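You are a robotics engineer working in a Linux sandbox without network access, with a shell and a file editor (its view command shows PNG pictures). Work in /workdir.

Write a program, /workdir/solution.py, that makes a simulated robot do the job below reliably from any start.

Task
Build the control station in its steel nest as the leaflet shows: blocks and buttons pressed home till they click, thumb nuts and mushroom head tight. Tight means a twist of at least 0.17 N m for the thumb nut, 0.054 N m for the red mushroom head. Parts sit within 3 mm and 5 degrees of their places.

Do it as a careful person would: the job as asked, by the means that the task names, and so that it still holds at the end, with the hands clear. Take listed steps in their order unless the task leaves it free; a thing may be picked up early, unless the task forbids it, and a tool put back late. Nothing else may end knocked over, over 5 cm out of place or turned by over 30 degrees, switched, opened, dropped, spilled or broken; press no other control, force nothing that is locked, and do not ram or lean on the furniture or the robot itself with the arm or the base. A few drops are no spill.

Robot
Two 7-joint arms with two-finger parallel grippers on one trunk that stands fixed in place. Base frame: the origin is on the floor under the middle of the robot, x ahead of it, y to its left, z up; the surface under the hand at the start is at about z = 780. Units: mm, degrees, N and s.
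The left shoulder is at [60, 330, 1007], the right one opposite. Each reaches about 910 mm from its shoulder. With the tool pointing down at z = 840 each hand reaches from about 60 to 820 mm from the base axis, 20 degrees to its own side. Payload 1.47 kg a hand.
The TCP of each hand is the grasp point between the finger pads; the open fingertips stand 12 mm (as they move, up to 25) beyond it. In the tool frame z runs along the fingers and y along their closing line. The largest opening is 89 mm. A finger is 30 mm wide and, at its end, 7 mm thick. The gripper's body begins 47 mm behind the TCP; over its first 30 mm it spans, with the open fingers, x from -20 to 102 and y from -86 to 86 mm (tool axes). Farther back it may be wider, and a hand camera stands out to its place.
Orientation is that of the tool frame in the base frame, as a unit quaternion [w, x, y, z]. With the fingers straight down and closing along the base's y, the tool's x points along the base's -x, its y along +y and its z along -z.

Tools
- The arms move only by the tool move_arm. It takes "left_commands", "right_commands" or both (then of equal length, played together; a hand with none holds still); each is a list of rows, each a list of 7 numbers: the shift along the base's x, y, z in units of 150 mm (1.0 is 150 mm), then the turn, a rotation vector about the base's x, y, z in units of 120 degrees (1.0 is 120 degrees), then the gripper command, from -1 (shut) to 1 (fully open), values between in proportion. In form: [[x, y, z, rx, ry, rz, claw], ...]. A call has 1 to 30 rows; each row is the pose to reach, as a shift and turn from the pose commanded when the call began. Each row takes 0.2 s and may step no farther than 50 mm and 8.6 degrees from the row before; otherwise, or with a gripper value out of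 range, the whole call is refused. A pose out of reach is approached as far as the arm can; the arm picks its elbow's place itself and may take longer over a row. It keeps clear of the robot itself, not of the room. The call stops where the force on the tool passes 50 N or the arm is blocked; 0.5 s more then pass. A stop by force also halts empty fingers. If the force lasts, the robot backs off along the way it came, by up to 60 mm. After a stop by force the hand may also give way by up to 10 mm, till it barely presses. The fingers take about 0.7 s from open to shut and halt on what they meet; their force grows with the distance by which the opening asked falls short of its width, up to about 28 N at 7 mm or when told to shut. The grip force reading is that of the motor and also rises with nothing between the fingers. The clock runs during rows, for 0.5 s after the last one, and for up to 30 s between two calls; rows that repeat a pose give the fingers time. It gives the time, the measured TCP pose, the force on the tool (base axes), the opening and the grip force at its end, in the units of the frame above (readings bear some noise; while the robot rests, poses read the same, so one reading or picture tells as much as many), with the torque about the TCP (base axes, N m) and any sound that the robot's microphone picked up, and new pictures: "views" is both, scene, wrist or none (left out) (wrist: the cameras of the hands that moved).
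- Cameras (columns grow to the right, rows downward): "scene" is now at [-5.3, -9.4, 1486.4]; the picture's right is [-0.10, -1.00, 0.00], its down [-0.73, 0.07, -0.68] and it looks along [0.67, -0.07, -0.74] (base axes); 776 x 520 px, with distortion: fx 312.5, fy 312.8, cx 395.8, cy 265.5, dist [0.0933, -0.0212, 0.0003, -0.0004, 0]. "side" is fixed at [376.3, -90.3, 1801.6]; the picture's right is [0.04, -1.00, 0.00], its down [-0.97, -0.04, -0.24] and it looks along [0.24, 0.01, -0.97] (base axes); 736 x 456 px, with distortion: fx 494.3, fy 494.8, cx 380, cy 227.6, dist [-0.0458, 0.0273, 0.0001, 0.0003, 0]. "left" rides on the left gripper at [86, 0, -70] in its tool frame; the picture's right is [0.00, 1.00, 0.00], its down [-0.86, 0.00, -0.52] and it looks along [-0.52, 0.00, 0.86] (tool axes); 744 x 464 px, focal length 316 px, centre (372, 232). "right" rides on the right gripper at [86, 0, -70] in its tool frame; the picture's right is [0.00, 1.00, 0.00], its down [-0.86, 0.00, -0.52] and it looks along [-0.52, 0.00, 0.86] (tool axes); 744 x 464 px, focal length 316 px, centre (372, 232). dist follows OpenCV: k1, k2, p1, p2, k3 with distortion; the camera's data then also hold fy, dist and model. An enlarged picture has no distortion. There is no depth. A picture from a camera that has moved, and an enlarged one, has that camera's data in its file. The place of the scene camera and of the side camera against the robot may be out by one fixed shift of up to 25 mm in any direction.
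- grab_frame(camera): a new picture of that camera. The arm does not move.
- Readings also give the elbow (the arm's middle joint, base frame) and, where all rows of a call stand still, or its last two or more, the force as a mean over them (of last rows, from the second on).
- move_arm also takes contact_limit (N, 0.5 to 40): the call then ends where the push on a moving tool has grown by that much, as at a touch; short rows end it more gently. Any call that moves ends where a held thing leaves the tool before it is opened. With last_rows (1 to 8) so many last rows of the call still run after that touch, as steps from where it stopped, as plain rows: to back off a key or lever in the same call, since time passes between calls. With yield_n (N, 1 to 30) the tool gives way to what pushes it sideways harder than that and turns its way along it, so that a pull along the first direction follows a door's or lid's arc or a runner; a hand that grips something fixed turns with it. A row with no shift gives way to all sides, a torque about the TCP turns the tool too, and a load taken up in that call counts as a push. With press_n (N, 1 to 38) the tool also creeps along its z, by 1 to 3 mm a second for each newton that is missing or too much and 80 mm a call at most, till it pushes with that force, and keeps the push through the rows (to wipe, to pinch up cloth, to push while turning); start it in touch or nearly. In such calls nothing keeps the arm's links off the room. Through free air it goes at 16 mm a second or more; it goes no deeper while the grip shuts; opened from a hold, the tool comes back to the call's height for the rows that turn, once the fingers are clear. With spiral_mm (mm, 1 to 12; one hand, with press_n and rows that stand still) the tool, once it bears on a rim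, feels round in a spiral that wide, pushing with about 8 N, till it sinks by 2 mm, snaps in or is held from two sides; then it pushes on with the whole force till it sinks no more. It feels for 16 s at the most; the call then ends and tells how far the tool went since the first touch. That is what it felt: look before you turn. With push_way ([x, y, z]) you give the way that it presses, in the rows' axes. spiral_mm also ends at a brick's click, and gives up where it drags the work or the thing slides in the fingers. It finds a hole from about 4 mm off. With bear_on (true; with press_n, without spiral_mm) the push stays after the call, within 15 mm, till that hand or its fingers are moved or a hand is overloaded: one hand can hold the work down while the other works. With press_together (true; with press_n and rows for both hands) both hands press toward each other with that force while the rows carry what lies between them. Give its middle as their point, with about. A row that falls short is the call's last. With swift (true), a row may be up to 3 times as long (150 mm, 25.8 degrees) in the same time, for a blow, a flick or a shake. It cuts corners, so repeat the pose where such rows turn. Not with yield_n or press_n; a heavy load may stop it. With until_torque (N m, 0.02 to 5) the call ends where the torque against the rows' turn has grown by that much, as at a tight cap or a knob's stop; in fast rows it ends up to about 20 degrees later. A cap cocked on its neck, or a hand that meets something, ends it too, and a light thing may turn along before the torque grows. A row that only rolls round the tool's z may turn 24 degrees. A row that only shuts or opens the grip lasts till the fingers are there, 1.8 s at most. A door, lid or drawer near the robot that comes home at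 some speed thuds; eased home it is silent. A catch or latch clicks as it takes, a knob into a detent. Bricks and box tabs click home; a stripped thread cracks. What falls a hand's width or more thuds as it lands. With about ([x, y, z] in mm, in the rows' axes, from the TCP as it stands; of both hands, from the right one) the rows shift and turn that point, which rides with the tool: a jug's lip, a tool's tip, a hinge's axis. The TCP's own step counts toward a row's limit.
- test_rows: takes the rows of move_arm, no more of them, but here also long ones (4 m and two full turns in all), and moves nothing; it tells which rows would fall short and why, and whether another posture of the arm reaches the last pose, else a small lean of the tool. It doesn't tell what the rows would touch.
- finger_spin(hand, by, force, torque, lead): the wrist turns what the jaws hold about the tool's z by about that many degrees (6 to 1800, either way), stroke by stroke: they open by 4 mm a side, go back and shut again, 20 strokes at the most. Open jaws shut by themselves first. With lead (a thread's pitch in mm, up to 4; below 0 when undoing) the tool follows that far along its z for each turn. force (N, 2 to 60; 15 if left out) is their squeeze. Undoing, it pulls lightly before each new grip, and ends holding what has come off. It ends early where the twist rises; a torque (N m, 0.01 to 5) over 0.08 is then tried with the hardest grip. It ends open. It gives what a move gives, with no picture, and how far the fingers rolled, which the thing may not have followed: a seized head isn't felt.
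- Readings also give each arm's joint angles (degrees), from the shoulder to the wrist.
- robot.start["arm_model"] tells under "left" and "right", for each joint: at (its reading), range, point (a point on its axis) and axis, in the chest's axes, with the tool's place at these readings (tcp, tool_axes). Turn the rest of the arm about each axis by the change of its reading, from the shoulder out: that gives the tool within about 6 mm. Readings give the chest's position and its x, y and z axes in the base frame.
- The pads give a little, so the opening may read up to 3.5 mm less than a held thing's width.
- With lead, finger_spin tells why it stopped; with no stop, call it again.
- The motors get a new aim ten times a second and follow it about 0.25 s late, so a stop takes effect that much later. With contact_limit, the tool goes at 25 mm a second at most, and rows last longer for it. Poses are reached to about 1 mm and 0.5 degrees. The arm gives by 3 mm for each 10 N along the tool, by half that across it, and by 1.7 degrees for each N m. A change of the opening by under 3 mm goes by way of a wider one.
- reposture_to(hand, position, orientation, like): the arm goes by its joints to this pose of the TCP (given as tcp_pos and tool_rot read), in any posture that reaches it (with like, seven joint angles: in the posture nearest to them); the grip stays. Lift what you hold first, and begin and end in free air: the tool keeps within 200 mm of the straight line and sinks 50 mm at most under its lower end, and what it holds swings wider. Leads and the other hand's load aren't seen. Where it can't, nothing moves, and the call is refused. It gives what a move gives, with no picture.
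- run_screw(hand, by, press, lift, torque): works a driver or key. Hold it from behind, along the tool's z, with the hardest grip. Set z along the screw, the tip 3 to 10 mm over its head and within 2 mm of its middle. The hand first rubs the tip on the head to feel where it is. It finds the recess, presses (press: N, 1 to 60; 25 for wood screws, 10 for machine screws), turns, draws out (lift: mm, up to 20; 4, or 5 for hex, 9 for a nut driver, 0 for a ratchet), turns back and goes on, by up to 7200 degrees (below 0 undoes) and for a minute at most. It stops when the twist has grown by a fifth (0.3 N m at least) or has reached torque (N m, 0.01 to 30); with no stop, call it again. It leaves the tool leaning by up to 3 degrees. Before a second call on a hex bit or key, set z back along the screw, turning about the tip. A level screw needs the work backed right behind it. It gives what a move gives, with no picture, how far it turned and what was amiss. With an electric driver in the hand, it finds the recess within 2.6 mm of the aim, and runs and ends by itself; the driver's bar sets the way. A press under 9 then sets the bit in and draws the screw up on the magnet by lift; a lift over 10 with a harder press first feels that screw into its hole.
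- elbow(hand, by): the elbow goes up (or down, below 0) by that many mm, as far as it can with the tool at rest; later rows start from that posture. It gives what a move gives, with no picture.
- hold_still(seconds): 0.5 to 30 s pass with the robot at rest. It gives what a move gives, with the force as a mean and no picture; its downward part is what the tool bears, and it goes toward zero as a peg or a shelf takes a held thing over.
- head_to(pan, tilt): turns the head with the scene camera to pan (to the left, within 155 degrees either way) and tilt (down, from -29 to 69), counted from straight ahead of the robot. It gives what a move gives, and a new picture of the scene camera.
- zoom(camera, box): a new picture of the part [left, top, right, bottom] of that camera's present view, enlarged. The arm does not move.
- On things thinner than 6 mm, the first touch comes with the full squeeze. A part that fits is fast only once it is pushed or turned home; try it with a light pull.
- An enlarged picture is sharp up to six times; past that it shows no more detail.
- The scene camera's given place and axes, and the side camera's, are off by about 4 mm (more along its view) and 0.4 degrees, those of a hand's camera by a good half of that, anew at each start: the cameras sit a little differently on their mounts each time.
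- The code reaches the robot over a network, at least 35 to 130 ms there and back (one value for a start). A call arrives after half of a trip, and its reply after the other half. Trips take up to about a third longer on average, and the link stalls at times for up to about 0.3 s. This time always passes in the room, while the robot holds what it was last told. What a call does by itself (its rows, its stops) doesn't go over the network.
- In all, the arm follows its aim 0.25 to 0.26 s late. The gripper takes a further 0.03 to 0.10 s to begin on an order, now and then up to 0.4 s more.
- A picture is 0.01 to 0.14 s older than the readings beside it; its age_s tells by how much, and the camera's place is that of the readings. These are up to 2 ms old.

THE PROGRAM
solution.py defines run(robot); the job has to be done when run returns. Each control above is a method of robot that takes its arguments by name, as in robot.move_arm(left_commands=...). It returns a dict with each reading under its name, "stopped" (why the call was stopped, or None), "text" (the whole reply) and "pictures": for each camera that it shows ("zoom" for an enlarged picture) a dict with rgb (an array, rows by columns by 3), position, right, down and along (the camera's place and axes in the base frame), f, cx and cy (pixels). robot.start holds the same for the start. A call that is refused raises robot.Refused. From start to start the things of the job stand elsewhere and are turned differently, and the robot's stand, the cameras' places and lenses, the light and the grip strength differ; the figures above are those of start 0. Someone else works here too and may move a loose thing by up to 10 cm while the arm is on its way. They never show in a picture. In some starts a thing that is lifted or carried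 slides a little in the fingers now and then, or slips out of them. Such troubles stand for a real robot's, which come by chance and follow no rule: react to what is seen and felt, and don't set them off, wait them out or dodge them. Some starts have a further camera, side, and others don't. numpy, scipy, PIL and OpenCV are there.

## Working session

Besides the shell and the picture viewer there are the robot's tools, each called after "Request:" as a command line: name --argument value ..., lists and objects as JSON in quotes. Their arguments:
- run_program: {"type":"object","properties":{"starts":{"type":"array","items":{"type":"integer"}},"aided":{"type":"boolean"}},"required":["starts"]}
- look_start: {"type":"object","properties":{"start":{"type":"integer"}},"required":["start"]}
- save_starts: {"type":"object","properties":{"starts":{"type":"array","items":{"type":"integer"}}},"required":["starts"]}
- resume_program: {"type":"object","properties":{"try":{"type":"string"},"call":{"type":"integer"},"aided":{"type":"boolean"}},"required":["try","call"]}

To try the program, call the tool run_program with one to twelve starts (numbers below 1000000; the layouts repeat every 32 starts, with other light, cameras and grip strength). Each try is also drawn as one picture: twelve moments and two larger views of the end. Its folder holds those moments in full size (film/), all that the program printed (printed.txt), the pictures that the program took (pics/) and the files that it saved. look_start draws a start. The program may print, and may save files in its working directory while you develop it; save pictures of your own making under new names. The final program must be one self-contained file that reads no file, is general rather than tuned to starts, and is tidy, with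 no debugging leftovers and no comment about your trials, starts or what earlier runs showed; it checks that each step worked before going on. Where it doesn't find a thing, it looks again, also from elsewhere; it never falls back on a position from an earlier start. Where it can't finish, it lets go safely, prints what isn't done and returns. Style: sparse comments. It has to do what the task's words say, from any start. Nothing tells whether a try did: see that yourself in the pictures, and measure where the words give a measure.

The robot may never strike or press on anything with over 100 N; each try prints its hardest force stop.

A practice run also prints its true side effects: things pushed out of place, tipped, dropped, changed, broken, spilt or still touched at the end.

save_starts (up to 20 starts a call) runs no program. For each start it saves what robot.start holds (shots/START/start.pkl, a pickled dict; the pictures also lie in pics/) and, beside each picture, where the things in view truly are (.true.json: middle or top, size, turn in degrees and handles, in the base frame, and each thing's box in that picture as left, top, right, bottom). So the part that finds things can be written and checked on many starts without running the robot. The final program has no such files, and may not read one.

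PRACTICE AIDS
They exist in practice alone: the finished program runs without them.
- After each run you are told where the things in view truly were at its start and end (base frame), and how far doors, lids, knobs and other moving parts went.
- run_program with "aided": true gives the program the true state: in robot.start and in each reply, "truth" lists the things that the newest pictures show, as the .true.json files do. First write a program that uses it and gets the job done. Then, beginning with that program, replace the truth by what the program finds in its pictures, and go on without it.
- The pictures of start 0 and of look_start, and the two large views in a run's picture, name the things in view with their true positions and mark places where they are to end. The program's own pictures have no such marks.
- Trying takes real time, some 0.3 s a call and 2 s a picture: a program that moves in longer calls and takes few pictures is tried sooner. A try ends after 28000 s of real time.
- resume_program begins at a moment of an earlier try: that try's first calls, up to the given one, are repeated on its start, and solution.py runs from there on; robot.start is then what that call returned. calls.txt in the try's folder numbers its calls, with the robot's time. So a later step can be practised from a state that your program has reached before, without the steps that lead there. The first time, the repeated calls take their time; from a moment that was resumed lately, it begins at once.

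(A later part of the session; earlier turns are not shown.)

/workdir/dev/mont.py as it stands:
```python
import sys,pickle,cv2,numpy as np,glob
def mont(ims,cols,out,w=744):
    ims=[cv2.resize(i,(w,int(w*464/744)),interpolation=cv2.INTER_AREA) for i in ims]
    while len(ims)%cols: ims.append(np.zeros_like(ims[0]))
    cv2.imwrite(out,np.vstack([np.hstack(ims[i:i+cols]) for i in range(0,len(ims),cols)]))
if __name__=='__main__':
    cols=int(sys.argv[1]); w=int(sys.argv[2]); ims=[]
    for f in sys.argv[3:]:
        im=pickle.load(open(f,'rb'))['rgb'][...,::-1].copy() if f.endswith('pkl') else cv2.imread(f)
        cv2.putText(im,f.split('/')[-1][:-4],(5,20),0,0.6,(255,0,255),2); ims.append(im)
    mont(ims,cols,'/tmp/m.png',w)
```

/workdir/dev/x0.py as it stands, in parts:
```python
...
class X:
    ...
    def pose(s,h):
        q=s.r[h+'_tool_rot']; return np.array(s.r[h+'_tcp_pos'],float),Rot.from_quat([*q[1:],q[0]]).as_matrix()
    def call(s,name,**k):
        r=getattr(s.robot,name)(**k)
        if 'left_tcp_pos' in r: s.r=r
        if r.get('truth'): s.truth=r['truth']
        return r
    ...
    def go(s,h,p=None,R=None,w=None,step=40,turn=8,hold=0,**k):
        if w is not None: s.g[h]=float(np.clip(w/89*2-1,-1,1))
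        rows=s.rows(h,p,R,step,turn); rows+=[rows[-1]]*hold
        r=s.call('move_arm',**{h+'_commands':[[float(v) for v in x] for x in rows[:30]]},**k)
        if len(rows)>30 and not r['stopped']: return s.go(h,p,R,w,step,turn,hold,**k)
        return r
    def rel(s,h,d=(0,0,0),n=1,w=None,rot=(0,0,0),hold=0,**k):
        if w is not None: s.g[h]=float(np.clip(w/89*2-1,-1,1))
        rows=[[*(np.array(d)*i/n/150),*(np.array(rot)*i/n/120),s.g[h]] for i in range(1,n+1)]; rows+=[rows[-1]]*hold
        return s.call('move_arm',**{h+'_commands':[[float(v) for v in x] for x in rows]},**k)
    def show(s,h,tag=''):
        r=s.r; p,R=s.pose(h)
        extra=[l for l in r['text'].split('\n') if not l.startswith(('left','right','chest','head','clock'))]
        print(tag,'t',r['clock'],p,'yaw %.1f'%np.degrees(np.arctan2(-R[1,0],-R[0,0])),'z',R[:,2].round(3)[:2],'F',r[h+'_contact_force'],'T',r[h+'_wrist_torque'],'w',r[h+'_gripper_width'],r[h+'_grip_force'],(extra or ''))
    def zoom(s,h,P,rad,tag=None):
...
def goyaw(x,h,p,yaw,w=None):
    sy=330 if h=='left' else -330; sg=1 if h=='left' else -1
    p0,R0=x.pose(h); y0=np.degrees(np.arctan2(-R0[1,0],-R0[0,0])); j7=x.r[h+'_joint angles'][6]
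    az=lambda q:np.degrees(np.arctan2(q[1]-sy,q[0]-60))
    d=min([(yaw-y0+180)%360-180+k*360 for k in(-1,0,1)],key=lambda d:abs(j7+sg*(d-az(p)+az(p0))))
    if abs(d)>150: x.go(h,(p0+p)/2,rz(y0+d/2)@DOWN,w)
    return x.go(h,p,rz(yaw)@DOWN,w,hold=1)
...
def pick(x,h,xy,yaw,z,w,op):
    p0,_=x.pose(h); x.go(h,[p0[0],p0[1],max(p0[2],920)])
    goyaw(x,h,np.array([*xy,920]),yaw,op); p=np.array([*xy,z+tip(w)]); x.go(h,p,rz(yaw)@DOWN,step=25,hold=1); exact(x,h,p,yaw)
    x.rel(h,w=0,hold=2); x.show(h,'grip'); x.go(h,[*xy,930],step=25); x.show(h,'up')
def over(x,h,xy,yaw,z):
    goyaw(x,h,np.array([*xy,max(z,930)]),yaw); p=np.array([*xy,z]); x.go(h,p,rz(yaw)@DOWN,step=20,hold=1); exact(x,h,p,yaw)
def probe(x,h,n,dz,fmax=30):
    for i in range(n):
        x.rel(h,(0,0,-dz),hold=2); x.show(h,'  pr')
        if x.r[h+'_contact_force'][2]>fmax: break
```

View /tmp/m.png

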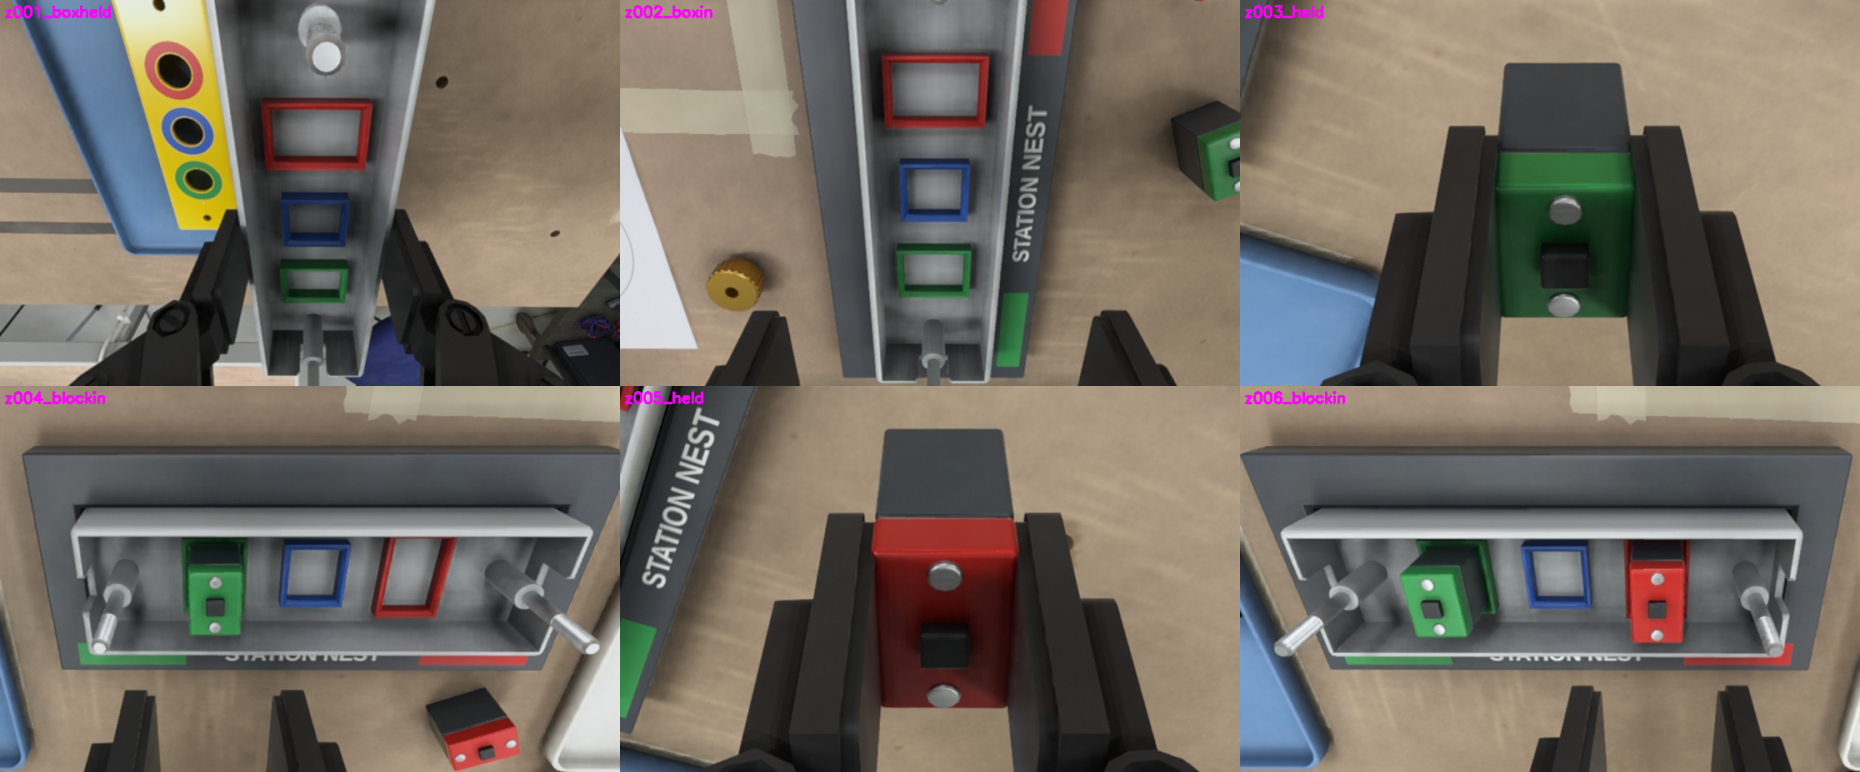

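```bash
cd /workdir/dev; cat > e4.py <<'E'
def tr(x,h,n): print([(t['name'],t['centre'],t['yaw'],t['tilt'],t['foot_top_z']) for t in x.robot.grab_frame(camera=h)['truth'] if n in t['name']])
def run(robot):
    x=X(robot); N=np.array([563,80,789.]); h='left'
    x.g={'left':0,'right':1}
    x.go(h,[563,200,930],hold=2); p0=x.pose(h)[0]; c=np.zeros(3)
    for d in [(.5,0,0)]*4+[(-.5,0,0)]*5+[(0,.5,0)]*4+[(0,-.5,0)]*5+[(0,0,-.5)]*4+[(0,0,0)]*2+[(0,0,-5)]*3:
        x.rel(h,d,hold=1); c+=d; print(c,(x.pose(h)[0]-p0-c).round(1),x.pose(h)[1][:2,2].round(3))
    for P,y,sg in(([555,240],-1,1),([647,246],1,-1)):
        u=np.array([np.cos(np.radians(y)),np.sin(np.radians(y))])
        pick(x,h,P+8*u,y+180,784+5,20,40); x.zoom(h,x.pose(h)[0]+[0,0,-25],30,'held')
        over(x,h,N[:2]+[0,sg*(93.5+11.2+8)],180+sg*90,820+5+25.4+3)
        probe(x,h,14,2,12)
        x.rel(h,w=30,hold=2); x.rel(h,(0,0,90),3); x.zoom(h,N+[0,sg*90,25],40,'glandin'); tr(x,h,'gland')
    goyaw(x,h,np.array([400,400,980]),90)
    h='right'
    pick(x,h,[503,-232],-122+90,784+20,20,40)
    over(x,h,N[:2],180,802+20+25.4+3)
    probe(x,h,14,2,12)
    x.rel(h,w=28,hold=2); x.rel(h,(0,0,90),3); goyaw(x,h,np.array([400,-400,980]),-90)
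    h='left'
    pick(x,h,[580,365],90,784+8,56,76); x.zoom(h,x.pose(h)[0]+[0,0,-20],80,'held')
    over(x,h,N[:2],90,856+8+22+3)
    probe(x,h,26,2,15)
    x.rel(h,w=72,hold=2); x.rel(h,(0,0,90),3); x.zoom(h,N+[0,0,45],90,'coveron'); tr(x,h,'cover')
E
cat x0.py e4.py > ../solution.py; tail -3 ../runs/005_start15/calls.txt | cut -c1-200
```

```text
89 109.8 s move_arm
90 109.9 s zoom
91 109.9 s grab_frame
```

Request:
resume_program --try "005_start15" --call 89 --aided true

```text
start 15: the program ran to its end; ended at 304 s after 153 calls; force stops 0; side effects: none; picture: runs/006_start15/film.png
truly, at the start (base frame, mm): steel nest middle [563.0, 80.0, 789.0], turned -90.0 degrees; station box middle [490.0, 365.0, 817.0], turned -90.0 degrees; cable gland middle [647.0, 246.0, 794.0], turned 1.0 degrees; cable gland middle [555.0, 240.0, 794.0], turned -1.0 degrees; station cover middle [580.0, 365.0, 795.0], turned -90.0 degrees; green contact block middle [448.0, 62.0, 797.0], turned -156.0 degrees; blue lamp block middle [503.0, -232.0, 801.0], turned -122.0 degrees; red contact block middle [475.0, -12.0, 797.0], turned -157.0 degrees; thumb nut middle [554.0, -151.0, 792.0], turned 67.0 degrees; thumb nut middle [662.0, 136.0, 788.0], turned -19.0 degrees; green run button middle [473.0, -147.0, 797.0], turned 50.0 degrees; blue pilot lens middle [730.0, -29.0, 794.0], turned 142.0 degrees; stop actuator middle [417.0, -80.0, 799.0], turned -79.0 degrees; red mushroom head middle [608.0, -230.0, 795.0], turned -174.0 degrees; housing tray middle [558.0, 365.0, 787.0], turned -90.0 degrees; blue wooden block middle [816.0, 279.0, 937.0], turned -1.0 degrees
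truly, at the end (base frame, mm): steel nest middle [563.0, 80.0, 789.0], turned -90.0 degrees; station box middle [564.0, 80.0, 823.0], turned -90.0 degrees; cable gland middle [635.0, 253.0, 794.0], turned -1.0 degrees; cable gland middle [545.0, 255.0, 794.0], turned -3.0 degrees; station cover middle [565.0, 73.0, 848.0], turned -91.0 degrees; green contact block middle [564.0, 122.0, 812.0], turned -90.0 degrees; blue lamp block middle [564.0, 80.0, 812.0], turned 90.0 degrees; red contact block middle [564.0, 38.0, 812.0], turned -90.0 degrees; thumb nut middle [554.0, -151.0, 792.0], turned 67.0 degrees; thumb nut middle [662.0, 136.0, 788.0], turned -19.0 degrees; green run button middle [473.0, -147.0, 797.0], turned 50.0 degrees; blue pilot lens middle [730.0, -29.0, 794.0], turned 142.0 degrees; stop actuator middle [417.0, -80.0, 799.0], turned -79.0 degrees; red mushroom head middle [608.0, -230.0, 795.0], turned -174.0 degrees; orange wooden block middle [446.0, -436.0, 802.0], turned -13.0 degrees; yellow wooden block middle [436.0, -506.0, 802.0], turned -2.0 degrees
2, -0.03] w 20.0 27.7 
  pr t 258.2 [563.7  80.6 839.3] yaw -179.7 z [ 0.    -0.002] F [-4.7, -2.9, 12.7] T [-0.14, 0.14, -0.07] w 20.0 27.4 
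exact2 t 271.9 [580.  364.8 814.1] yaw 90.2 z [-0.001  0.001] F [0.6, -0.9, 0.5] T [0.0, -0.01, -0.02] w 75.4 0.1 
grip t 273.4 [580.4 365.  814.3] yaw 89.9 z [0.001 0.004] F [-0.9, -0.9, 1.2] T [0.04, -0.01, -0.01] w 56.4 27.6 
up t 275.0 [579.9 365.6 928.9] yaw 89.9 z [0.001 0.004] F [-0.5, -1.4, -0.5] T [0.05, -0.02, 0.04] w 56.4 26.7 
exact2 t 281.8 [563.   80.5 888.9] yaw 89.8 z [ 0.003 -0.003] F [0.3, 0.3, -1.9] T [-0.04, -0.01, -0.03] w 56.4 27.5 
  pr t 282.9 [563.   80.2 887.1] yaw 89.8 z [ 0.003 -0.003] F [-0.3, -0.4, -0.9] T [0.03, 0.02, 0.02] w 56.4 27.2 
  pr t 284.1 [563.4  80.2 885.1] yaw 89.8 z [ 0.003 -0.003] F [-0.3, -0.1, -0.2] T [-0.01, 0.01, 0.0] w 56.4 27.6 
  pr t 285.2 [563.3  80.3 883.2] yaw 89.8 z [ 0.003 -0.003] F [-0.9, -1.0, -2.2] T [-0.01, -0.01, -0.03] w 56.4 27.6 
  pr t 286.4 [563.5  80.3 880.8] yaw 89.8 z [ 0.003 -0.003] F [-1.1, -0.1, -0.4] T [0.03, -0.01, 0.0] w 56.4 27.9 
  pr t 287.6 [563.   80.3 878.8] yaw 89.8 z [ 0.003 -0.003] F [-0.1, -0.2, -0.7] T [0.02, -0.01, -0.01] w 56.4 27.4 
  pr t 288.8 [563.3  80.3 877.1] yaw 89.8 z [ 0.003 -0.003] F [0.8, 0.8, -0.9] T [0.01, -0.02, -0.03] w 56.4 27.6 
  pr t 289.9 [563.5  80.3 875.2] yaw 89.8 z [ 0.003 -0.003] F [-0.3, 0.4, -0.7] T [0.0, -0.01, -0.04] w 56.4 28.1 
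  pr t 291.1 [563.4  80.2 872.7] yaw 89.8 z [ 0.003 -0.003] F [-0.4, 0.5, -0.1] T [0.0, 0.0, 0.01] w 56.4 27.4 
  pr t 292.2 [563.6  80.2 871.3] yaw 89.8 z [ 0.003 -0.003] F [0.2, 0.7, -0.2] T [0.02, 0.01, -0.02] w 56.4 27.3 
  pr t 293.4 [563.2  80.3 869.3] yaw 89.8 z [ 0.003 -0.003] F [1.1, 0.0, -0.1] T [-0.01, -0.01, 0.02] w 56.4 27.5 
  pr t 294.6 [563.6  80.1 867.1] yaw 89.9 z [-0.004 -0.001] F [-0.6, -0.4, 0.4] T [0.06, 0.02, 0.0] w 56.4 27.7 
  pr t 295.7 [564.  80. 867.] yaw 90.0 z [-0.004 -0.001] F [-1.0, -0.4, 3.0] T [0.09, 0.03, 0.03] w 56.4 26.7 
  pr t 296.9 [564.1  79.9 867. ] yaw 90.0 z [-0.001 -0.004] F [-0.7, 1.6, 6.7] T [0.13, 0.02, -0.01] w 56.4 27.4 
  pr t 298.1 [564.3  79.8 867.1] yaw 90.0 z [-0.001 -0.004] F [-1.4, 2.3, 9.9] T [0.08, 0.05, 0.03] w 56.4 27.4 
  pr t 299.2 [564.6  79.7 867.1] yaw 89.8 z [-0.    -0.006] F [-3.4, 1.1, 12.7] T [0.12, 0.05, 0.02] w 56.4 27.8 
  pr t 300.4 [566.   78.9 866.9] yaw 90.0 z [ 0.001 -0.007] F [-2.6, 1.3, 15.1] T [0.08, 0.09, 0.02] w 56.4 27.8 
[('station cover', [565.0, 73.0, 848.0], -91.0, 11, [832.0, 864.0])]
```

```bash
cd /workdir; head -27 runs/006_start15/printed.txt; sed -n 28,90p runs/006_start15/printed.txt | grep -v '^  pr' | cut -c1-220; python3 dev/mont.py 3 620 runs/006_start15/z*.pkl
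```

```text
[0.5 0.  0. ] [0.6 0.2 1.4] [-0.006 -0.002]
[1. 0. 0.] [0.1 0.2 0.2] [-0.006 -0.002]
[1.5 0.  0. ] [-0.3  0.2  1.4] [-0.006 -0.002]
[2. 0. 0.] [0.1 0.7 1.2] [-0.006 -0.002]
[1.5 0.  0. ] [-0.6  0.1  1.3] [-0.006 -0.002]
[1. 0. 0.] [-0.7  0.2  1. ] [-0.006 -0.002]
[0.5 0.  0. ] [-0.1  0.3  1.1] [-0.006 -0.002]
[0. 0. 0.] [0.4 0.3 1.1] [-0.006 -0.002]
[-0.5  0.   0. ] [-0.2  0.2  1.1] [-0.006 -0.002]
[-0.5  0.5  0. ] [-0.4  0.7  1.1] [-0.006 -0.002]
[-0.5  1.   0. ] [-0.6  1.2  0. ] [-0.006 -0.002]
[-0.5  1.5  0. ] [-0.6  0.6  0. ] [-0.006 -0.002]
[-0.5  2.   0. ] [0.2 0.4 1.4] [-0.006 -0.002]
[-0.5  1.5  0. ] [0.2 0.9 1.4] [-0.006 -0.002]
[-0.5  1.   0. ] [-0.8  1.2  0.4] [-0.006 -0.002]
[-0.5  0.5  0. ] [-0.6  0.6  0.2] [-0.006 -0.002]
[-0.5  0.   0. ] [-0.1  0.1  0.3] [-0.006 -0.002]
[-0.5 -0.5  0. ] [-0.1  0.7  0.3] [-0.006 -0.002]
[-0.5 -0.5 -0.5] [-0.1  0.7  0.9] [-0.006 -0.002]
[-0.5 -0.5 -1. ] [-0.1  0.7  1.3] [-0.006 -0.002]
[-0.5 -0.5 -1.5] [-0.5  0.6  0.6] [-0.006 -0.002]
[-0.5 -0.5 -2. ] [-0.4  0.8  0.1] [-0.006 -0.002]
[-0.5 -0.5 -2. ] [-0.4  0.8  0.2] [-0.006 -0.002]
[-0.5 -0.5 -2. ] [-0.4  0.8  0.2] [-0.006 -0.002]
[-0.5 -0.5 -7. ] [-0.1  0.5  0.1] [-0.006 -0.002]
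[ -0.5  -0.5 -12. ] [0.1 0.5 0.9] [-0.006 -0.002]
[ -0.5  -0.5 -17. ] [-0.5  0.   0.5] [-0.006 -0.002]
exact2 t 145.7 [559.8 234.7 804.7] yaw 178.4 z [-0.011 -0.04 ] F [1.9, -4.9, 16.1] T [-0.02, -0.03, -0.02] w 47.6 8.0 
grip t 151.6 [558.6 234.6 801.6] yaw 178.3 z [-0.009 -0.038] F [2.1, -4.9, 12.9] T [-0.01, -0.03, -0.03] w 48.3 12.2 
up t 152.7 [552.6 241.9 814. ] yaw 178.4 z [-0.024 -0.03 ] F [-1.8, -0.4, 8.5] T [-0.03, -0.16, 0.04] w 23.5 21.6 ['stopped in row 3 (left hand): the held thing left the tool; the commanded pose is now the measured one']
exact2 t 160.4 [563.1 192.4 852.8] yaw -90.0 z [0. 0.] F [0.5, 0.0, -1.0] T [0.01, 0.04, -0.01] w 23.5 21.6 
[('cable gland', [637.0, 259.0, 794.0], 0.0, 0, [784.0, 804.0]), ('cable gland', [546.0, 252.0, 794.0], -2.0, 0, [784.0, 804.0])]
exact2 t 188.5 [655.8 244.2 816.8] yaw -179.2 z [ 0.002 -0.006] F [-5.9, -2.4, 22.5] T [-0.35, 0.17, -0.16] w 44.0 6.4 
grip t 194.4 [658.4 243.2 818.9] yaw -178.7 z [ 0.004 -0.004] F [-0.4, -5.4, 22.0] T [-0.24, 0.19, 0.0] w 20.2 22.5 
up t 196.0 [649.5 249.8 912.4] yaw -178.6 z [-0.01  0.01] F [0.2, 0.3, 0.0] T [-0.01, -0.02, -0.02] w 0.2 22.0 
exact2 t 203.7 [563.6 -32.5 853.8] yaw 89.8 z [-0.    -0.006] F [0.9, -1.2, 0.3] T [0.02, 0.02, 0.01] w 0.2 21.7 
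[('cable gland', [635.0, 253.0, 794.0], -1.0, 0, [784.0, 804.0]), ('cable gland', [545.0, 255.0, 794.0], -3.0, 0, [784.0, 804.0])]
exact2 t 234.4 [ 502.5 -232.2  829.2] yaw -32.0 z [0.001 0.002] F [0.5, -0.1, 0.6] T [-0.02, 0.0, -0.01] w 40.4 0.1 
grip t 235.9 [ 502.5 -232.2  829.2] yaw -32.0 z [0.001 0.002] F [0.6, 0.2, 0.3] T [0.0, -0.03, -0.04] w 20.0 28.0 
up t 237.5 [ 502.8 -233.3  929.8] yaw -32.0 z [0.001 0.002] F [-0.7, 0.2, 0.7] T [0.0, 0.0, 0.01] w 20.0 28.3 
exact2 t 246.5 [562.9  80.  849.8] yaw -179.8 z [-0.004 -0.006] F [0.1, -0.3, -0.4] T [-0.02, 0.02, 0.0] w 20.0 27.8 
exact2 t 271.9 [580.  364.8 814.1] yaw 90.2 z [-0.001  0.001] F [0.6, -0.9, 0.5] T [0.0, -0.01, -0.02] w 75.4 0.1 
grip t 273.4 [580.4 365.  814.3] yaw 89.9 z [0.001 0.004] F [-0.9, -0.9, 1.2] T [0.04, -0.01, -0.01] w 56.4 27.6 
up t 275.0 [579.9 365.6 928.9] yaw 89.9 z [0.001 0.004] F [-0.5, -1.4, -0.5] T [0.05, -0.02, 0.04] w 56.4 26.7 
exact2 t 281.8 [563.   80.5 888.9] yaw 89.8 z [ 0.003 -0.003] F [0.3, 0.3, -1.9] T [-0.04, -0.01, -0.03] w 56.4 27.5 
```

View /tmp/m.png

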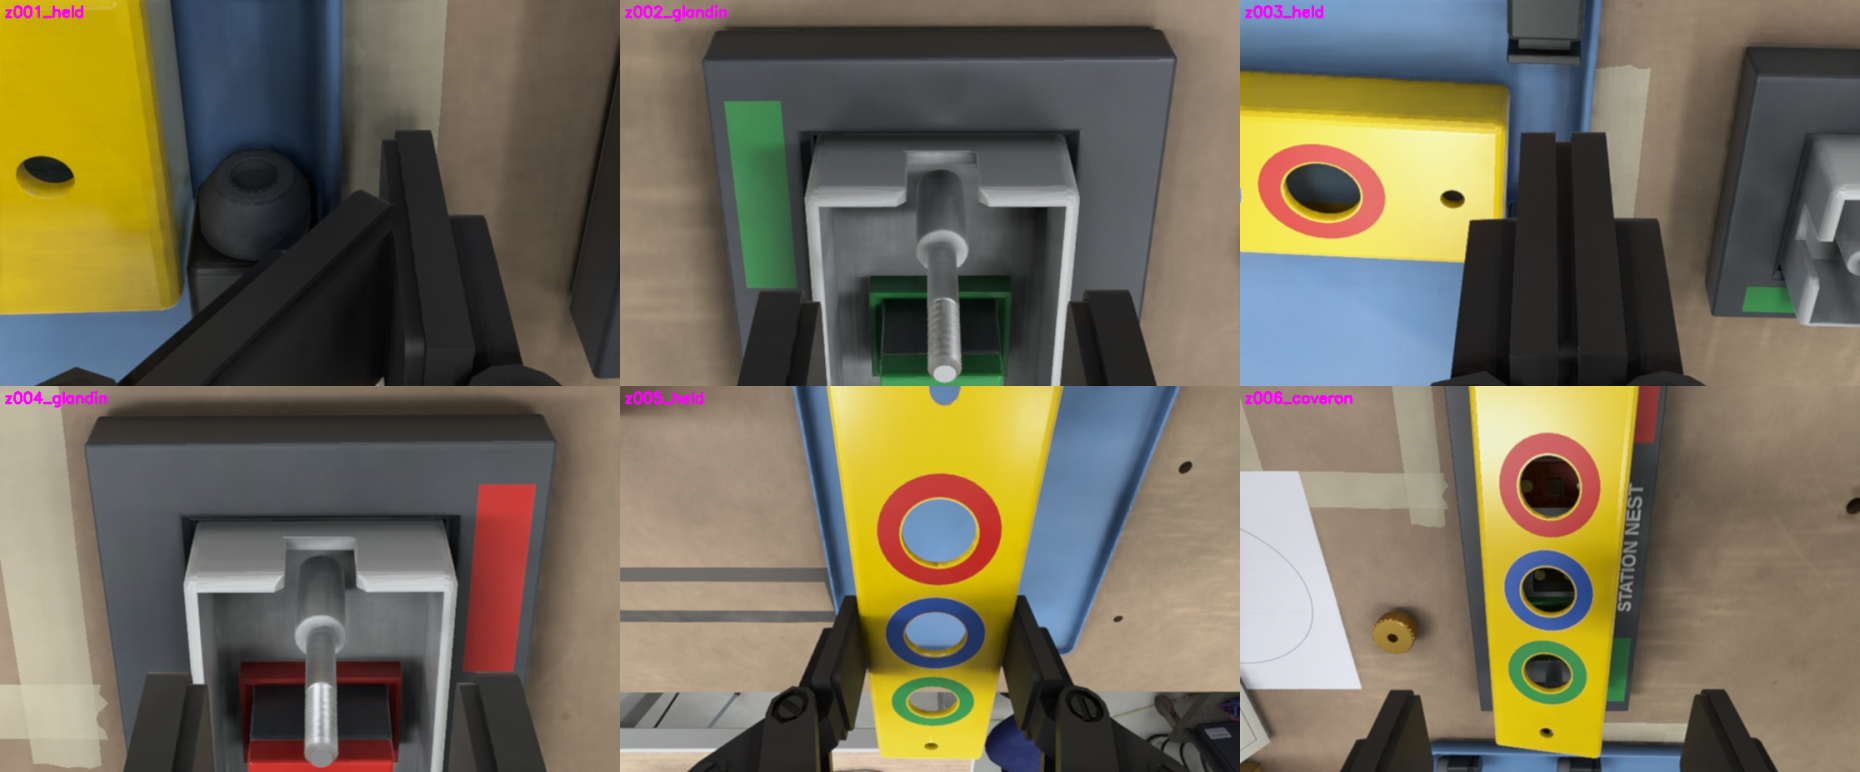

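```bash
cd /workdir/dev; cat > e5.py <<'E'
def tr(x,h,n): print([(t['name'],t['centre'],t['yaw'],t['tilt'],t['foot_top_z']) for t in x.robot.grab_frame(camera=h)['truth'] if n in t['name']])
def run(robot):
    x=X(robot); N=np.array([563.5,80,789.]); h='left'
    x.g={'left':0,'right':1}
    for P,y,sg in(([555,240],-1,1),([647,246],1,-1)):
        u=np.array([np.cos(np.radians(y)),np.sin(np.radians(y))])
        pick(x,h,P+8*u,y+180,784+11.5,20,28); x.zoom(h,x.pose(h)[0]+[0,0,-25],30,'held')
        over(x,h,N[:2]+[0,sg*(93.5+11.2+8)],180+sg*90,820+11.5+25.4+3)
        probe(x,h,14,2.5,8)
        x.rel(h,w=30,hold=2); x.rel(h,(0,0,90),3); x.zoom(h,N+[0,sg*90,25],40,'glandin'); tr(x,h,'gland')
    goyaw(x,h,np.array([400,400,980]),90)
    h='right'
    pick(x,h,[503,-232],-122+90,784+20,20,40)
    over(x,h,N[:2],180,802+20+25.4+3)
    x.rel(h,hold=8,press_n=15); x.show(h,'pressed')
    x.rel(h,w=28,hold=2); x.rel(h,(0,0,90),3); goyaw(x,h,np.array([400,-400,980]),-90)
    h='left'
    pick(x,h,[580,365],90,784+8,56,76)
    over(x,h,N[:2],90,870)
    x.rel(h,hold=8,press_n=12,spiral_mm=3); x.show(h,'pressed')
    x.rel(h,w=72,hold=2); x.rel(h,(0,0,90),3); x.zoom(h,N+[0,0,45],90,'coveron'); tr(x,h,'cover')
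    pick(x,h,[662,136],90,780+4,24,44); x.zoom(h,x.pose(h)[0]+[0,0,-25],30,'held')
    over(x,h,N[:2]+[0,80],90,856+4+25.3+3)
    probe(x,h,14,1.5,5); x.zoom(h,x.pose(h)[0]+[0,0,-25],30,'nuton')
E
cat x0.py e5.py > ../solution.py
```

```text
(no output)
```

Request:
resume_program --try "005_start15" --call 89 --aided true

```text
start 15: the program ran to its end; ended at 280 s after 117 calls; force stops 0; side effects: cs nut1 is still touched; picture: runs/007_start15/film.png
truly, at the start (base frame, mm): steel nest middle [563.0, 80.0, 789.0], turned -90.0 degrees; station box middle [490.0, 365.0, 817.0], turned -90.0 degrees; cable gland middle [647.0, 246.0, 794.0], turned 1.0 degrees; cable gland middle [555.0, 240.0, 794.0], turned -1.0 degrees; station cover middle [580.0, 365.0, 795.0], turned -90.0 degrees; green contact block middle [448.0, 62.0, 797.0], turned -156.0 degrees; blue lamp block middle [503.0, -232.0, 801.0], turned -122.0 degrees; red contact block middle [475.0, -12.0, 797.0], turned -157.0 degrees; thumb nut middle [554.0, -151.0, 792.0], turned 67.0 degrees; thumb nut middle [662.0, 136.0, 788.0], turned -19.0 degrees; green run button middle [473.0, -147.0, 797.0], turned 50.0 degrees; blue pilot lens middle [730.0, -29.0, 794.0], turned 142.0 degrees; stop actuator middle [417.0, -80.0, 799.0], turned -79.0 degrees; red mushroom head middle [608.0, -230.0, 795.0], turned -174.0 degrees; housing tray middle [558.0, 365.0, 787.0], turned -90.0 degrees; blue wooden block middle [816.0, 279.0, 937.0], turned -1.0 degrees
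truly, at the end (base frame, mm): steel nest middle [563.0, 80.0, 789.0], turned -90.0 degrees; station box middle [563.0, 81.0, 823.0], turned -90.0 degrees; cable gland middle [562.0, -24.0, 810.0], turned -90.0 degrees; cable gland middle [564.0, 185.0, 810.0], turned 90.0 degrees; station cover middle [563.0, 80.0, 831.0], turned -90.0 degrees; green contact block middle [563.0, 123.0, 812.0], turned -90.0 degrees; blue lamp block middle [563.0, 81.0, 812.0], turned 90.0 degrees; red contact block middle [563.0, 39.0, 812.0], turned -90.0 degrees; thumb nut middle [554.0, -151.0, 792.0], turned 67.0 degrees; thumb nut middle [563.0, 161.0, 856.0], turned -19.0 degrees; green run button middle [473.0, -147.0, 797.0], turned 50.0 degrees; blue pilot lens middle [730.0, -29.0, 794.0], turned 142.0 degrees; stop actuator middle [417.0, -80.0, 799.0], turned -79.0 degrees; red mushroom head middle [608.0, -230.0, 795.0], turned -174.0 degrees; orange wooden block middle [446.0, -436.0, 802.0], turned -13.0 degrees; yellow wooden block middle [436.0, -506.0, 802.0], turned -2.0 degrees
7] yaw 180.0 z [0.002 0.004] F [0.4, -1.1, 0.8] T [0.01, 0.02, 0.01] w 19.9 27.3 
pressed t 207.3 [564.2  80.1 840. ] yaw 180.0 z [0.006 0.008] F [-4.0, -2.7, 15.6] T [-0.08, 0.14, -0.03] w 19.9 28.0 ['heard: snap']
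exact1 t 219.5 [580.  364.8 813.9] yaw 90.2 z [-0.004 -0.004] F [0.0, -0.2, 0.0] T [-0.03, -0.01, 0.0] w 76.4 0.1 
grip t 221.0 [579.8 365.  814.1] yaw 90.2 z [-0.003 -0.003] F [-0.5, 0.3, -0.2] T [-0.07, -0.05, 0.0] w 56.0 27.8 
up t 222.6 [579.  364.3 929.6] yaw 90.2 z [-0.006 -0.003] F [-0.6, -0.1, -1.0] T [0.01, -0.02, 0.01] w 56.0 27.7 
exact2 t 229.7 [563.2  80.9 869.3] yaw 90.2 z [0.004 0.001] F [-0.4, 0.4, -0.9] T [-0.01, 0.02, 0.03] w 56.0 28.2 
pressed t 248.0 [561.7  79.4 849.9] yaw 91.1 z [0.02 0.  ] F [6.3, -3.4, 6.8] T [-0.13, -0.09, -0.48] w 56.0 28.4 ['the left tool went since the first touch: [-2.4, -0.8, 0.1]']
[('station cover', [562.0, 80.0, 831.0], -89.0, 0, [820.0, 842.0])]
exact2 t 258.1 [661.8 135.8 808.3] yaw 90.0 z [-0.003  0.   ] F [-0.7, 0.2, 0.6] T [0.0, 0.0, 0.01] w 43.5 0.1 
grip t 259.6 [661.8 135.7 808.4] yaw 90.0 z [-0.003  0.   ] F [-0.4, -0.9, 0.5] T [-0.04, 0.0, -0.02] w 24.0 27.9 
up t 261.9 [662.5 136.3 930. ] yaw 90.0 z [-0.003  0.   ] F [-0.5, 0.8, -0.8] T [-0.02, 0.0, 0.0] w 24.0 27.7 
exact2 t 268.4 [563.4 159.7 888.3] yaw 90.1 z [0.003 0.   ] F [-0.1, 0.1, -0.5] T [0.01, 0.01, 0.02] w 24.0 28.2 
  pr t 269.6 [563.4 160.  886.6] yaw 90.0 z [0.003 0.   ] F [-0.7, -0.7, -1.1] T [-0.04, -0.01, 0.0] w 24.0 27.6 
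  pr t 270.7 [563.5 160.4 884.5] yaw 90.1 z [0.003 0.   ] F [0.0, 0.3, -0.3] T [0.01, 0.01, -0.02] w 24.0 27.9 
  pr t 271.9 [563.3 159.9 883.6] yaw 90.0 z [0.003 0.   ] F [-0.5, -1.1, 0.9] T [-0.03, 0.0, -0.01] w 24.0 27.6 
  pr t 273.1 [563.3 160.  881.3] yaw 90.1 z [0.003 0.   ] F [0.1, 0.7, -0.1] T [-0.04, 0.0, -0.01] w 24.0 27.6 
  pr t 274.2 [563.3 160.1 880.4] yaw 90.1 z [0.003 0.   ] F [0.4, 0.1, 0.5] T [0.0, 0.0, 0.01] w 24.0 27.9 
  pr t 275.4 [563.2 160.3 877.9] yaw 90.0 z [ 0.004 -0.001] F [-0.4, -1.9, -0.6] T [0.0, -0.02, -0.02] w 24.0 28.3 
  pr t 276.6 [562.9 160.  876.5] yaw 90.0 z [0.003 0.   ] F [0.5, -1.9, -1.1] T [0.01, 0.0, -0.04] w 24.0 27.8 
  pr t 277.8 [562.9 160.  876.4] yaw 90.0 z [0.004 0.001] F [-0.9, -0.9, 2.1] T [0.06, -0.04, 0.01] w 24.0 27.9 
  pr t 278.9 [563.  160.  876.4] yaw 90.0 z [0.006 0.   ] F [-2.5, -0.1, 4.0] T [0.05, -0.05, 0.0] w 24.0 28.0 
  pr t 280.1 [563.2 160.  876.3] yaw 90.0 z [ 0.007 -0.001] F [-2.6, 0.9, 7.0] T [0.08, -0.02, -0.07] w 24.0 28.0
```

```bash
cd /workdir; cat runs/007_start15/printed.txt | cut -c1-330 | sed 's/ T \[[^]]*\]//'; python3 dev/mont.py 3 620 runs/007_start15/z*.pkl; tail -2 runs/007_start15/calls.txt
```

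```text
exact2 t 118.1 [563.4 240.5 820.6] yaw 178.9 z [0.008 0.002] F [-0.8, 0.4, 0.8] w 28.0 0.0 
grip t 119.5 [563.4 240.6 820.7] yaw 178.9 z [0.008 0.002] F [-0.5, 0.4, -0.1] w 20.1 27.6 
up t 121.0 [563.4 240.  931.5] yaw 179.0 z [0.008 0.002] F [-0.1, 0.0, -0.4] w 20.1 27.9 
exact2 t 128.8 [563.6 193.  859.9] yaw -89.6 z [0.003 0.   ] F [-0.4, 0.1, 0.1] w 20.1 28.1 
  pr t 129.9 [563.4 193.1 857.6] yaw -89.7 z [0.003 0.   ] F [0.2, -0.3, -0.1] w 20.1 27.8 
  pr t 131.1 [563.4 193.3 854.6] yaw -89.7 z [0.003 0.   ] F [0.0, 0.6, -0.1] w 20.1 28.0 
  pr t 132.2 [563.3 193.9 852.1] yaw -89.7 z [0.003 0.   ] F [0.1, 0.3, -0.1] w 20.1 27.9 
  pr t 133.4 [563.3 193.8 850.1] yaw -89.7 z [0.003 0.   ] F [0.4, 0.4, -0.2] w 20.1 27.6 
  pr t 134.6 [563.4 193.5 847.6] yaw -89.7 z [0.003 0.   ] F [-0.3, -0.1, -1.0] w 20.1 27.5 
  pr t 135.7 [563.5 193.4 844.9] yaw -89.7 z [0.003 0.   ] F [0.3, -1.4, -1.3] w 20.1 27.5 
  pr t 136.9 [563.7 193.3 842.9] yaw -89.7 z [0.003 0.   ] F [0.2, -0.3, 0.1] w 20.1 27.8 
  pr t 138.1 [563.6 193.4 839.8] yaw -89.7 z [0.003 0.   ] F [1.0, -0.4, -0.8] w 20.1 27.8 
  pr t 139.2 [563.7 193.5 838.6] yaw -89.7 z [ 0.004 -0.001] F [0.2, -0.3, 1.9] w 20.1 27.7 
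  pr t 140.4 [563.8 193.6 838.4] yaw -89.7 z [ 0.001 -0.007] F [-3.1, 0.7, 7.7] w 20.1 27.7 
  pr t 141.6 [563.9 193.7 838.3] yaw -89.8 z [ 0.003 -0.008] F [-4.8, 0.7, 12.5] w 20.1 27.4 
[('cable gland', [647.0, 246.0, 794.0], 1.0, 0, [784.0, 804.0]), ('cable gland', [564.0, 185.0, 810.0], 90.0, 3, [799.0, 820.0])]
exact2 t 153.1 [654.8 245.5 820.8] yaw -179.1 z [-0.     0.002] F [-0.8, 0.6, 0.4] w 27.9 0.1 
grip t 154.4 [654.8 245.9 820.7] yaw -179.1 z [ 0.002 -0.006] F [-0.3, -0.4, -0.2] w 20.1 28.1 
up t 156.0 [652.7 245.1 929.1] yaw -179.1 z [ 0.002 -0.006] F [0.2, 0.0, -0.8] w 20.1 27.6 
exact2 t 163.7 [563.  -33.  859.5] yaw 90.2 z [ 0.01  -0.001] F [-0.1, 0.5, 0.4] w 20.1 28.1 
  pr t 164.8 [563.3 -33.  857.5] yaw 90.2 z [ 0.01  -0.001] F [0.3, 0.0, -1.0] w 20.1 27.7 
  pr t 166.0 [563.1 -32.4 855. ] yaw 90.2 z [ 0.01  -0.001] F [-0.2, 0.8, -0.4] w 20.1 28.0 
  pr t 167.2 [563.2 -33.3 852.2] yaw 90.2 z [0.008 0.   ] F [-0.1, -0.1, -0.2] w 20.1 27.7 
  pr t 168.3 [562.6 -33.4 849.5] yaw 90.2 z [ 0.01  -0.001] F [0.0, 0.1, 0.5] w 20.1 27.9 
  pr t 169.5 [562.5 -33.4 847.3] yaw 90.2 z [ 0.01  -0.001] F [0.8, -0.2, 0.3] w 20.1 27.9 
  pr t 170.7 [562.5 -33.2 845.4] yaw 90.2 z [ 0.01  -0.001] F [0.6, 0.0, -0.1] w 20.1 28.0 
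  pr t 171.8 [562.8 -33.4 842. ] yaw 90.2 z [ 0.01  -0.001] F [0.1, 0.3, -0.2] w 20.1 27.6 
  pr t 173.0 [562.7 -33.4 840.3] yaw 90.2 z [ 0.01  -0.001] F [0.6, 0.3, 0.5] w 20.1 28.3 
  pr t 174.2 [562.7 -33.4 838. ] yaw 90.2 z [ 0.01  -0.001] F [0.7, 0.3, 0.6] w 20.1 27.4 
  pr t 175.3 [563.  -33.4 836.8] yaw 90.2 z [0.008 0.   ] F [-0.7, 0.4, 2.2] w 20.1 28.2 
  pr t 176.5 [563.3 -33.5 836.7] yaw 90.2 z [0.008 0.003] F [-2.5, 1.0, 6.9] w 20.1 28.4 
  pr t 177.7 [563.8 -33.4 836.5] yaw 90.3 z [0.007 0.001] F [-3.1, 2.3, 10.5] w 20.1 27.7 
[('cable gland', [564.0, -25.0, 810.0], -90.0, 3, [799.0, 820.0]), ('cable gland', [564.0, 184.0, 810.0], 90.0, 3, [799.0, 820.0])]
exact2 t 193.8 [ 502.4 -231.6  830.1] yaw -31.9 z [-0.003  0.005] F [-0.3, -0.2, 0.1] w 40.1 0.1 
grip t 195.3 [ 502.5 -231.6  830.2] yaw -31.9 z [-0.003  0.005] F [0.1, -0.8, -0.5] w 19.9 28.5 
up t 196.7 [ 503.2 -233.4  929.6] yaw -31.9 z [-0.003  0.005] F [0.6, 0.1, -0.5] w 19.9 28.0 
exact2 t 205.0 [563.5  79.9 850.7] yaw 180.0 z [0.002 0.004] F [0.4, -1.1, 0.8] w 19.9 27.3 
pressed t 207.3 [564.2  80.1 840. ] yaw 180.0 z [0.006 0.008] F [-4.0, -2.7, 15.6] w 19.9 28.0 ['heard: snap']
exact1 t 219.5 [580.  364.8 813.9] yaw 90.2 z [-0.004 -0.004] F [0.0, -0.2, 0.0] w 76.4 0.1 
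grip t 221.0 [579.8 365.  814.1] yaw 90.2 z [-0.003 -0.003] F [-0.5, 0.3, -0.2] w 56.0 27.8 
up t 222.6 [579.  364.3 929.6] yaw 90.2 z [-0.006 -0.003] F [-0.6, -0.1, -1.0] w 56.0 27.7 
exact2 t 229.7 [563.2  80.9 869.3] yaw 90.2 z [0.004 0.001] F [-0.4, 0.4, -0.9] w 56.0 28.2 
pressed t 248.0 [561.7  79.4 849.9] yaw 91.1 z [0.02 0.  ] F [6.3, -3.4, 6.8] w 56.0 28.4 ['the left tool went since the first touch: [-2.4, -0.8, 0.1]']
[('station cover', [562.0, 80.0, 831.0], -89.0, 0, [820.0, 842.0])]
exact2 t 258.1 [661.8 135.8 808.3] yaw 90.0 z [-0.003  0.   ] F [-0.7, 0.2, 0.6] w 43.5 0.1 
grip t 259.6 [661.8 135.7 808.4] yaw 90.0 z [-0.003  0.   ] F [-0.4, -0.9, 0.5] w 24.0 27.9 
up t 261.9 [662.5 136.3 930. ] yaw 90.0 z [-0.003  0.   ] F [-0.5, 0.8, -0.8] w 24.0 27.7 
exact2 t 268.4 [563.4 159.7 888.3] yaw 90.1 z [0.003 0.   ] F [-0.1, 0.1, -0.5] w 24.0 28.2 
  pr t 269.6 [563.4 160.  886.6] yaw 90.0 z [0.003 0.   ] F [-0.7, -0.7, -1.1] w 24.0 27.6 
  pr t 270.7 [563.5 160.4 884.5] yaw 90.1 z [0.003 0.   ] F [0.0, 0.3, -0.3] w 24.0 27.9 
  pr t 271.9 [563.3 159.9 883.6] yaw 90.0 z [0.003 0.   ] F [-0.5, -1.1, 0.9] w 24.0 27.6 
  pr t 273.1 [563.3 160.  881.3] yaw 90.1 z [0.003 0.   ] F [0.1, 0.7, -0.1] w 24.0 27.6 
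  pr t 274.2 [563.3 160.1 880.4] yaw 90.1 z [0.003 0.   ] F [0.4, 0.1, 0.5] w 24.0 27.9 
  pr t 275.4 [563.2 160.3 877.9] yaw 90.0 z [ 0.004 -0.001] F [-0.4, -1.9, -0.6] w 24.0 28.3 
  pr t 276.6 [562.9 160.  876.5] yaw 90.0 z [0.003 0.   ] F [0.5, -1.9, -1.1] w 24.0 27.8 
  pr t 277.8 [562.9 160.  876.4] yaw 90.0 z [0.004 0.001] F [-0.9, -0.9, 2.1] w 24.0 27.9 
  pr t 278.9 [563.  160.  876.4] yaw 90.0 z [0.006 0.   ] F [-2.5, -0.1, 4.0] w 24.0 28.0 
  pr t 280.1 [563.2 160.  876.3] yaw 90.0 z [ 0.007 -0.001] F [-2.6, 0.9, 7.0] w 24.0 28.0 
205 280.1 s move_arm
206 280.1 s zoom
```

View /tmp/m.png

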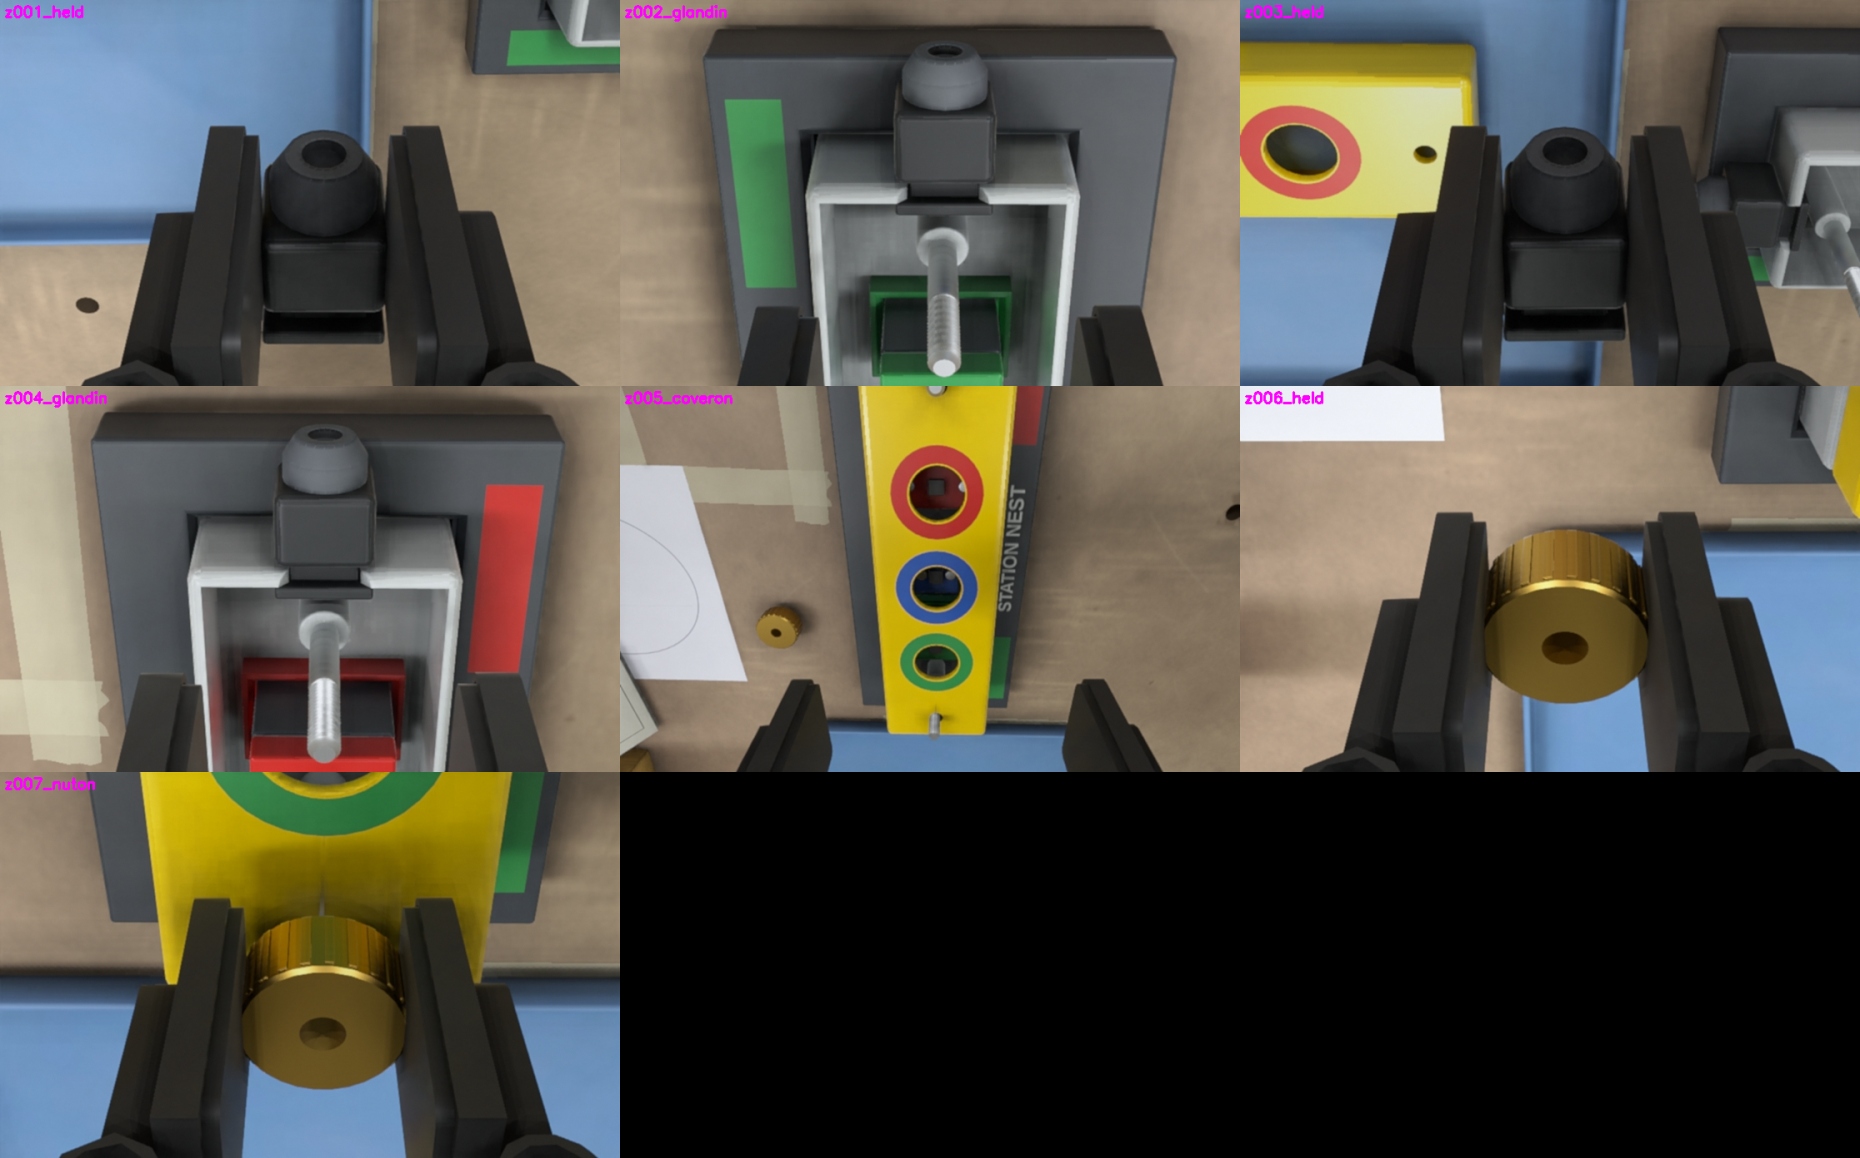

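```bash
cd /workdir/dev; cat > e6.py <<'E'
import time
def tr(x,h,n): print([(t['name'],t['centre'],t['yaw'],t['tilt'],t['foot_top_z']) for t in x.robot.grab_frame(camera=h)['truth'] if n in t['name']])
def run(robot):
    x=X(robot); N=np.array([563.,80.5,789.]); h='left'
    x.g={'left':-1,'right':1}
    x.rel(h,(0,0,2.5)); x.show(h)
    for i in range(4):
        t=time.time(); r=x.call('finger_spin',hand=h,by=720,lead=1.5,torque=.25); x.show(h,'spin'); print(time.time()-t,x.r['left_joint angles']); tr(x,h,'nut')
        if 'twist' in r['text']: break
E
cat x0.py e6.py > ../solution.py
```

```text
(no output)
```

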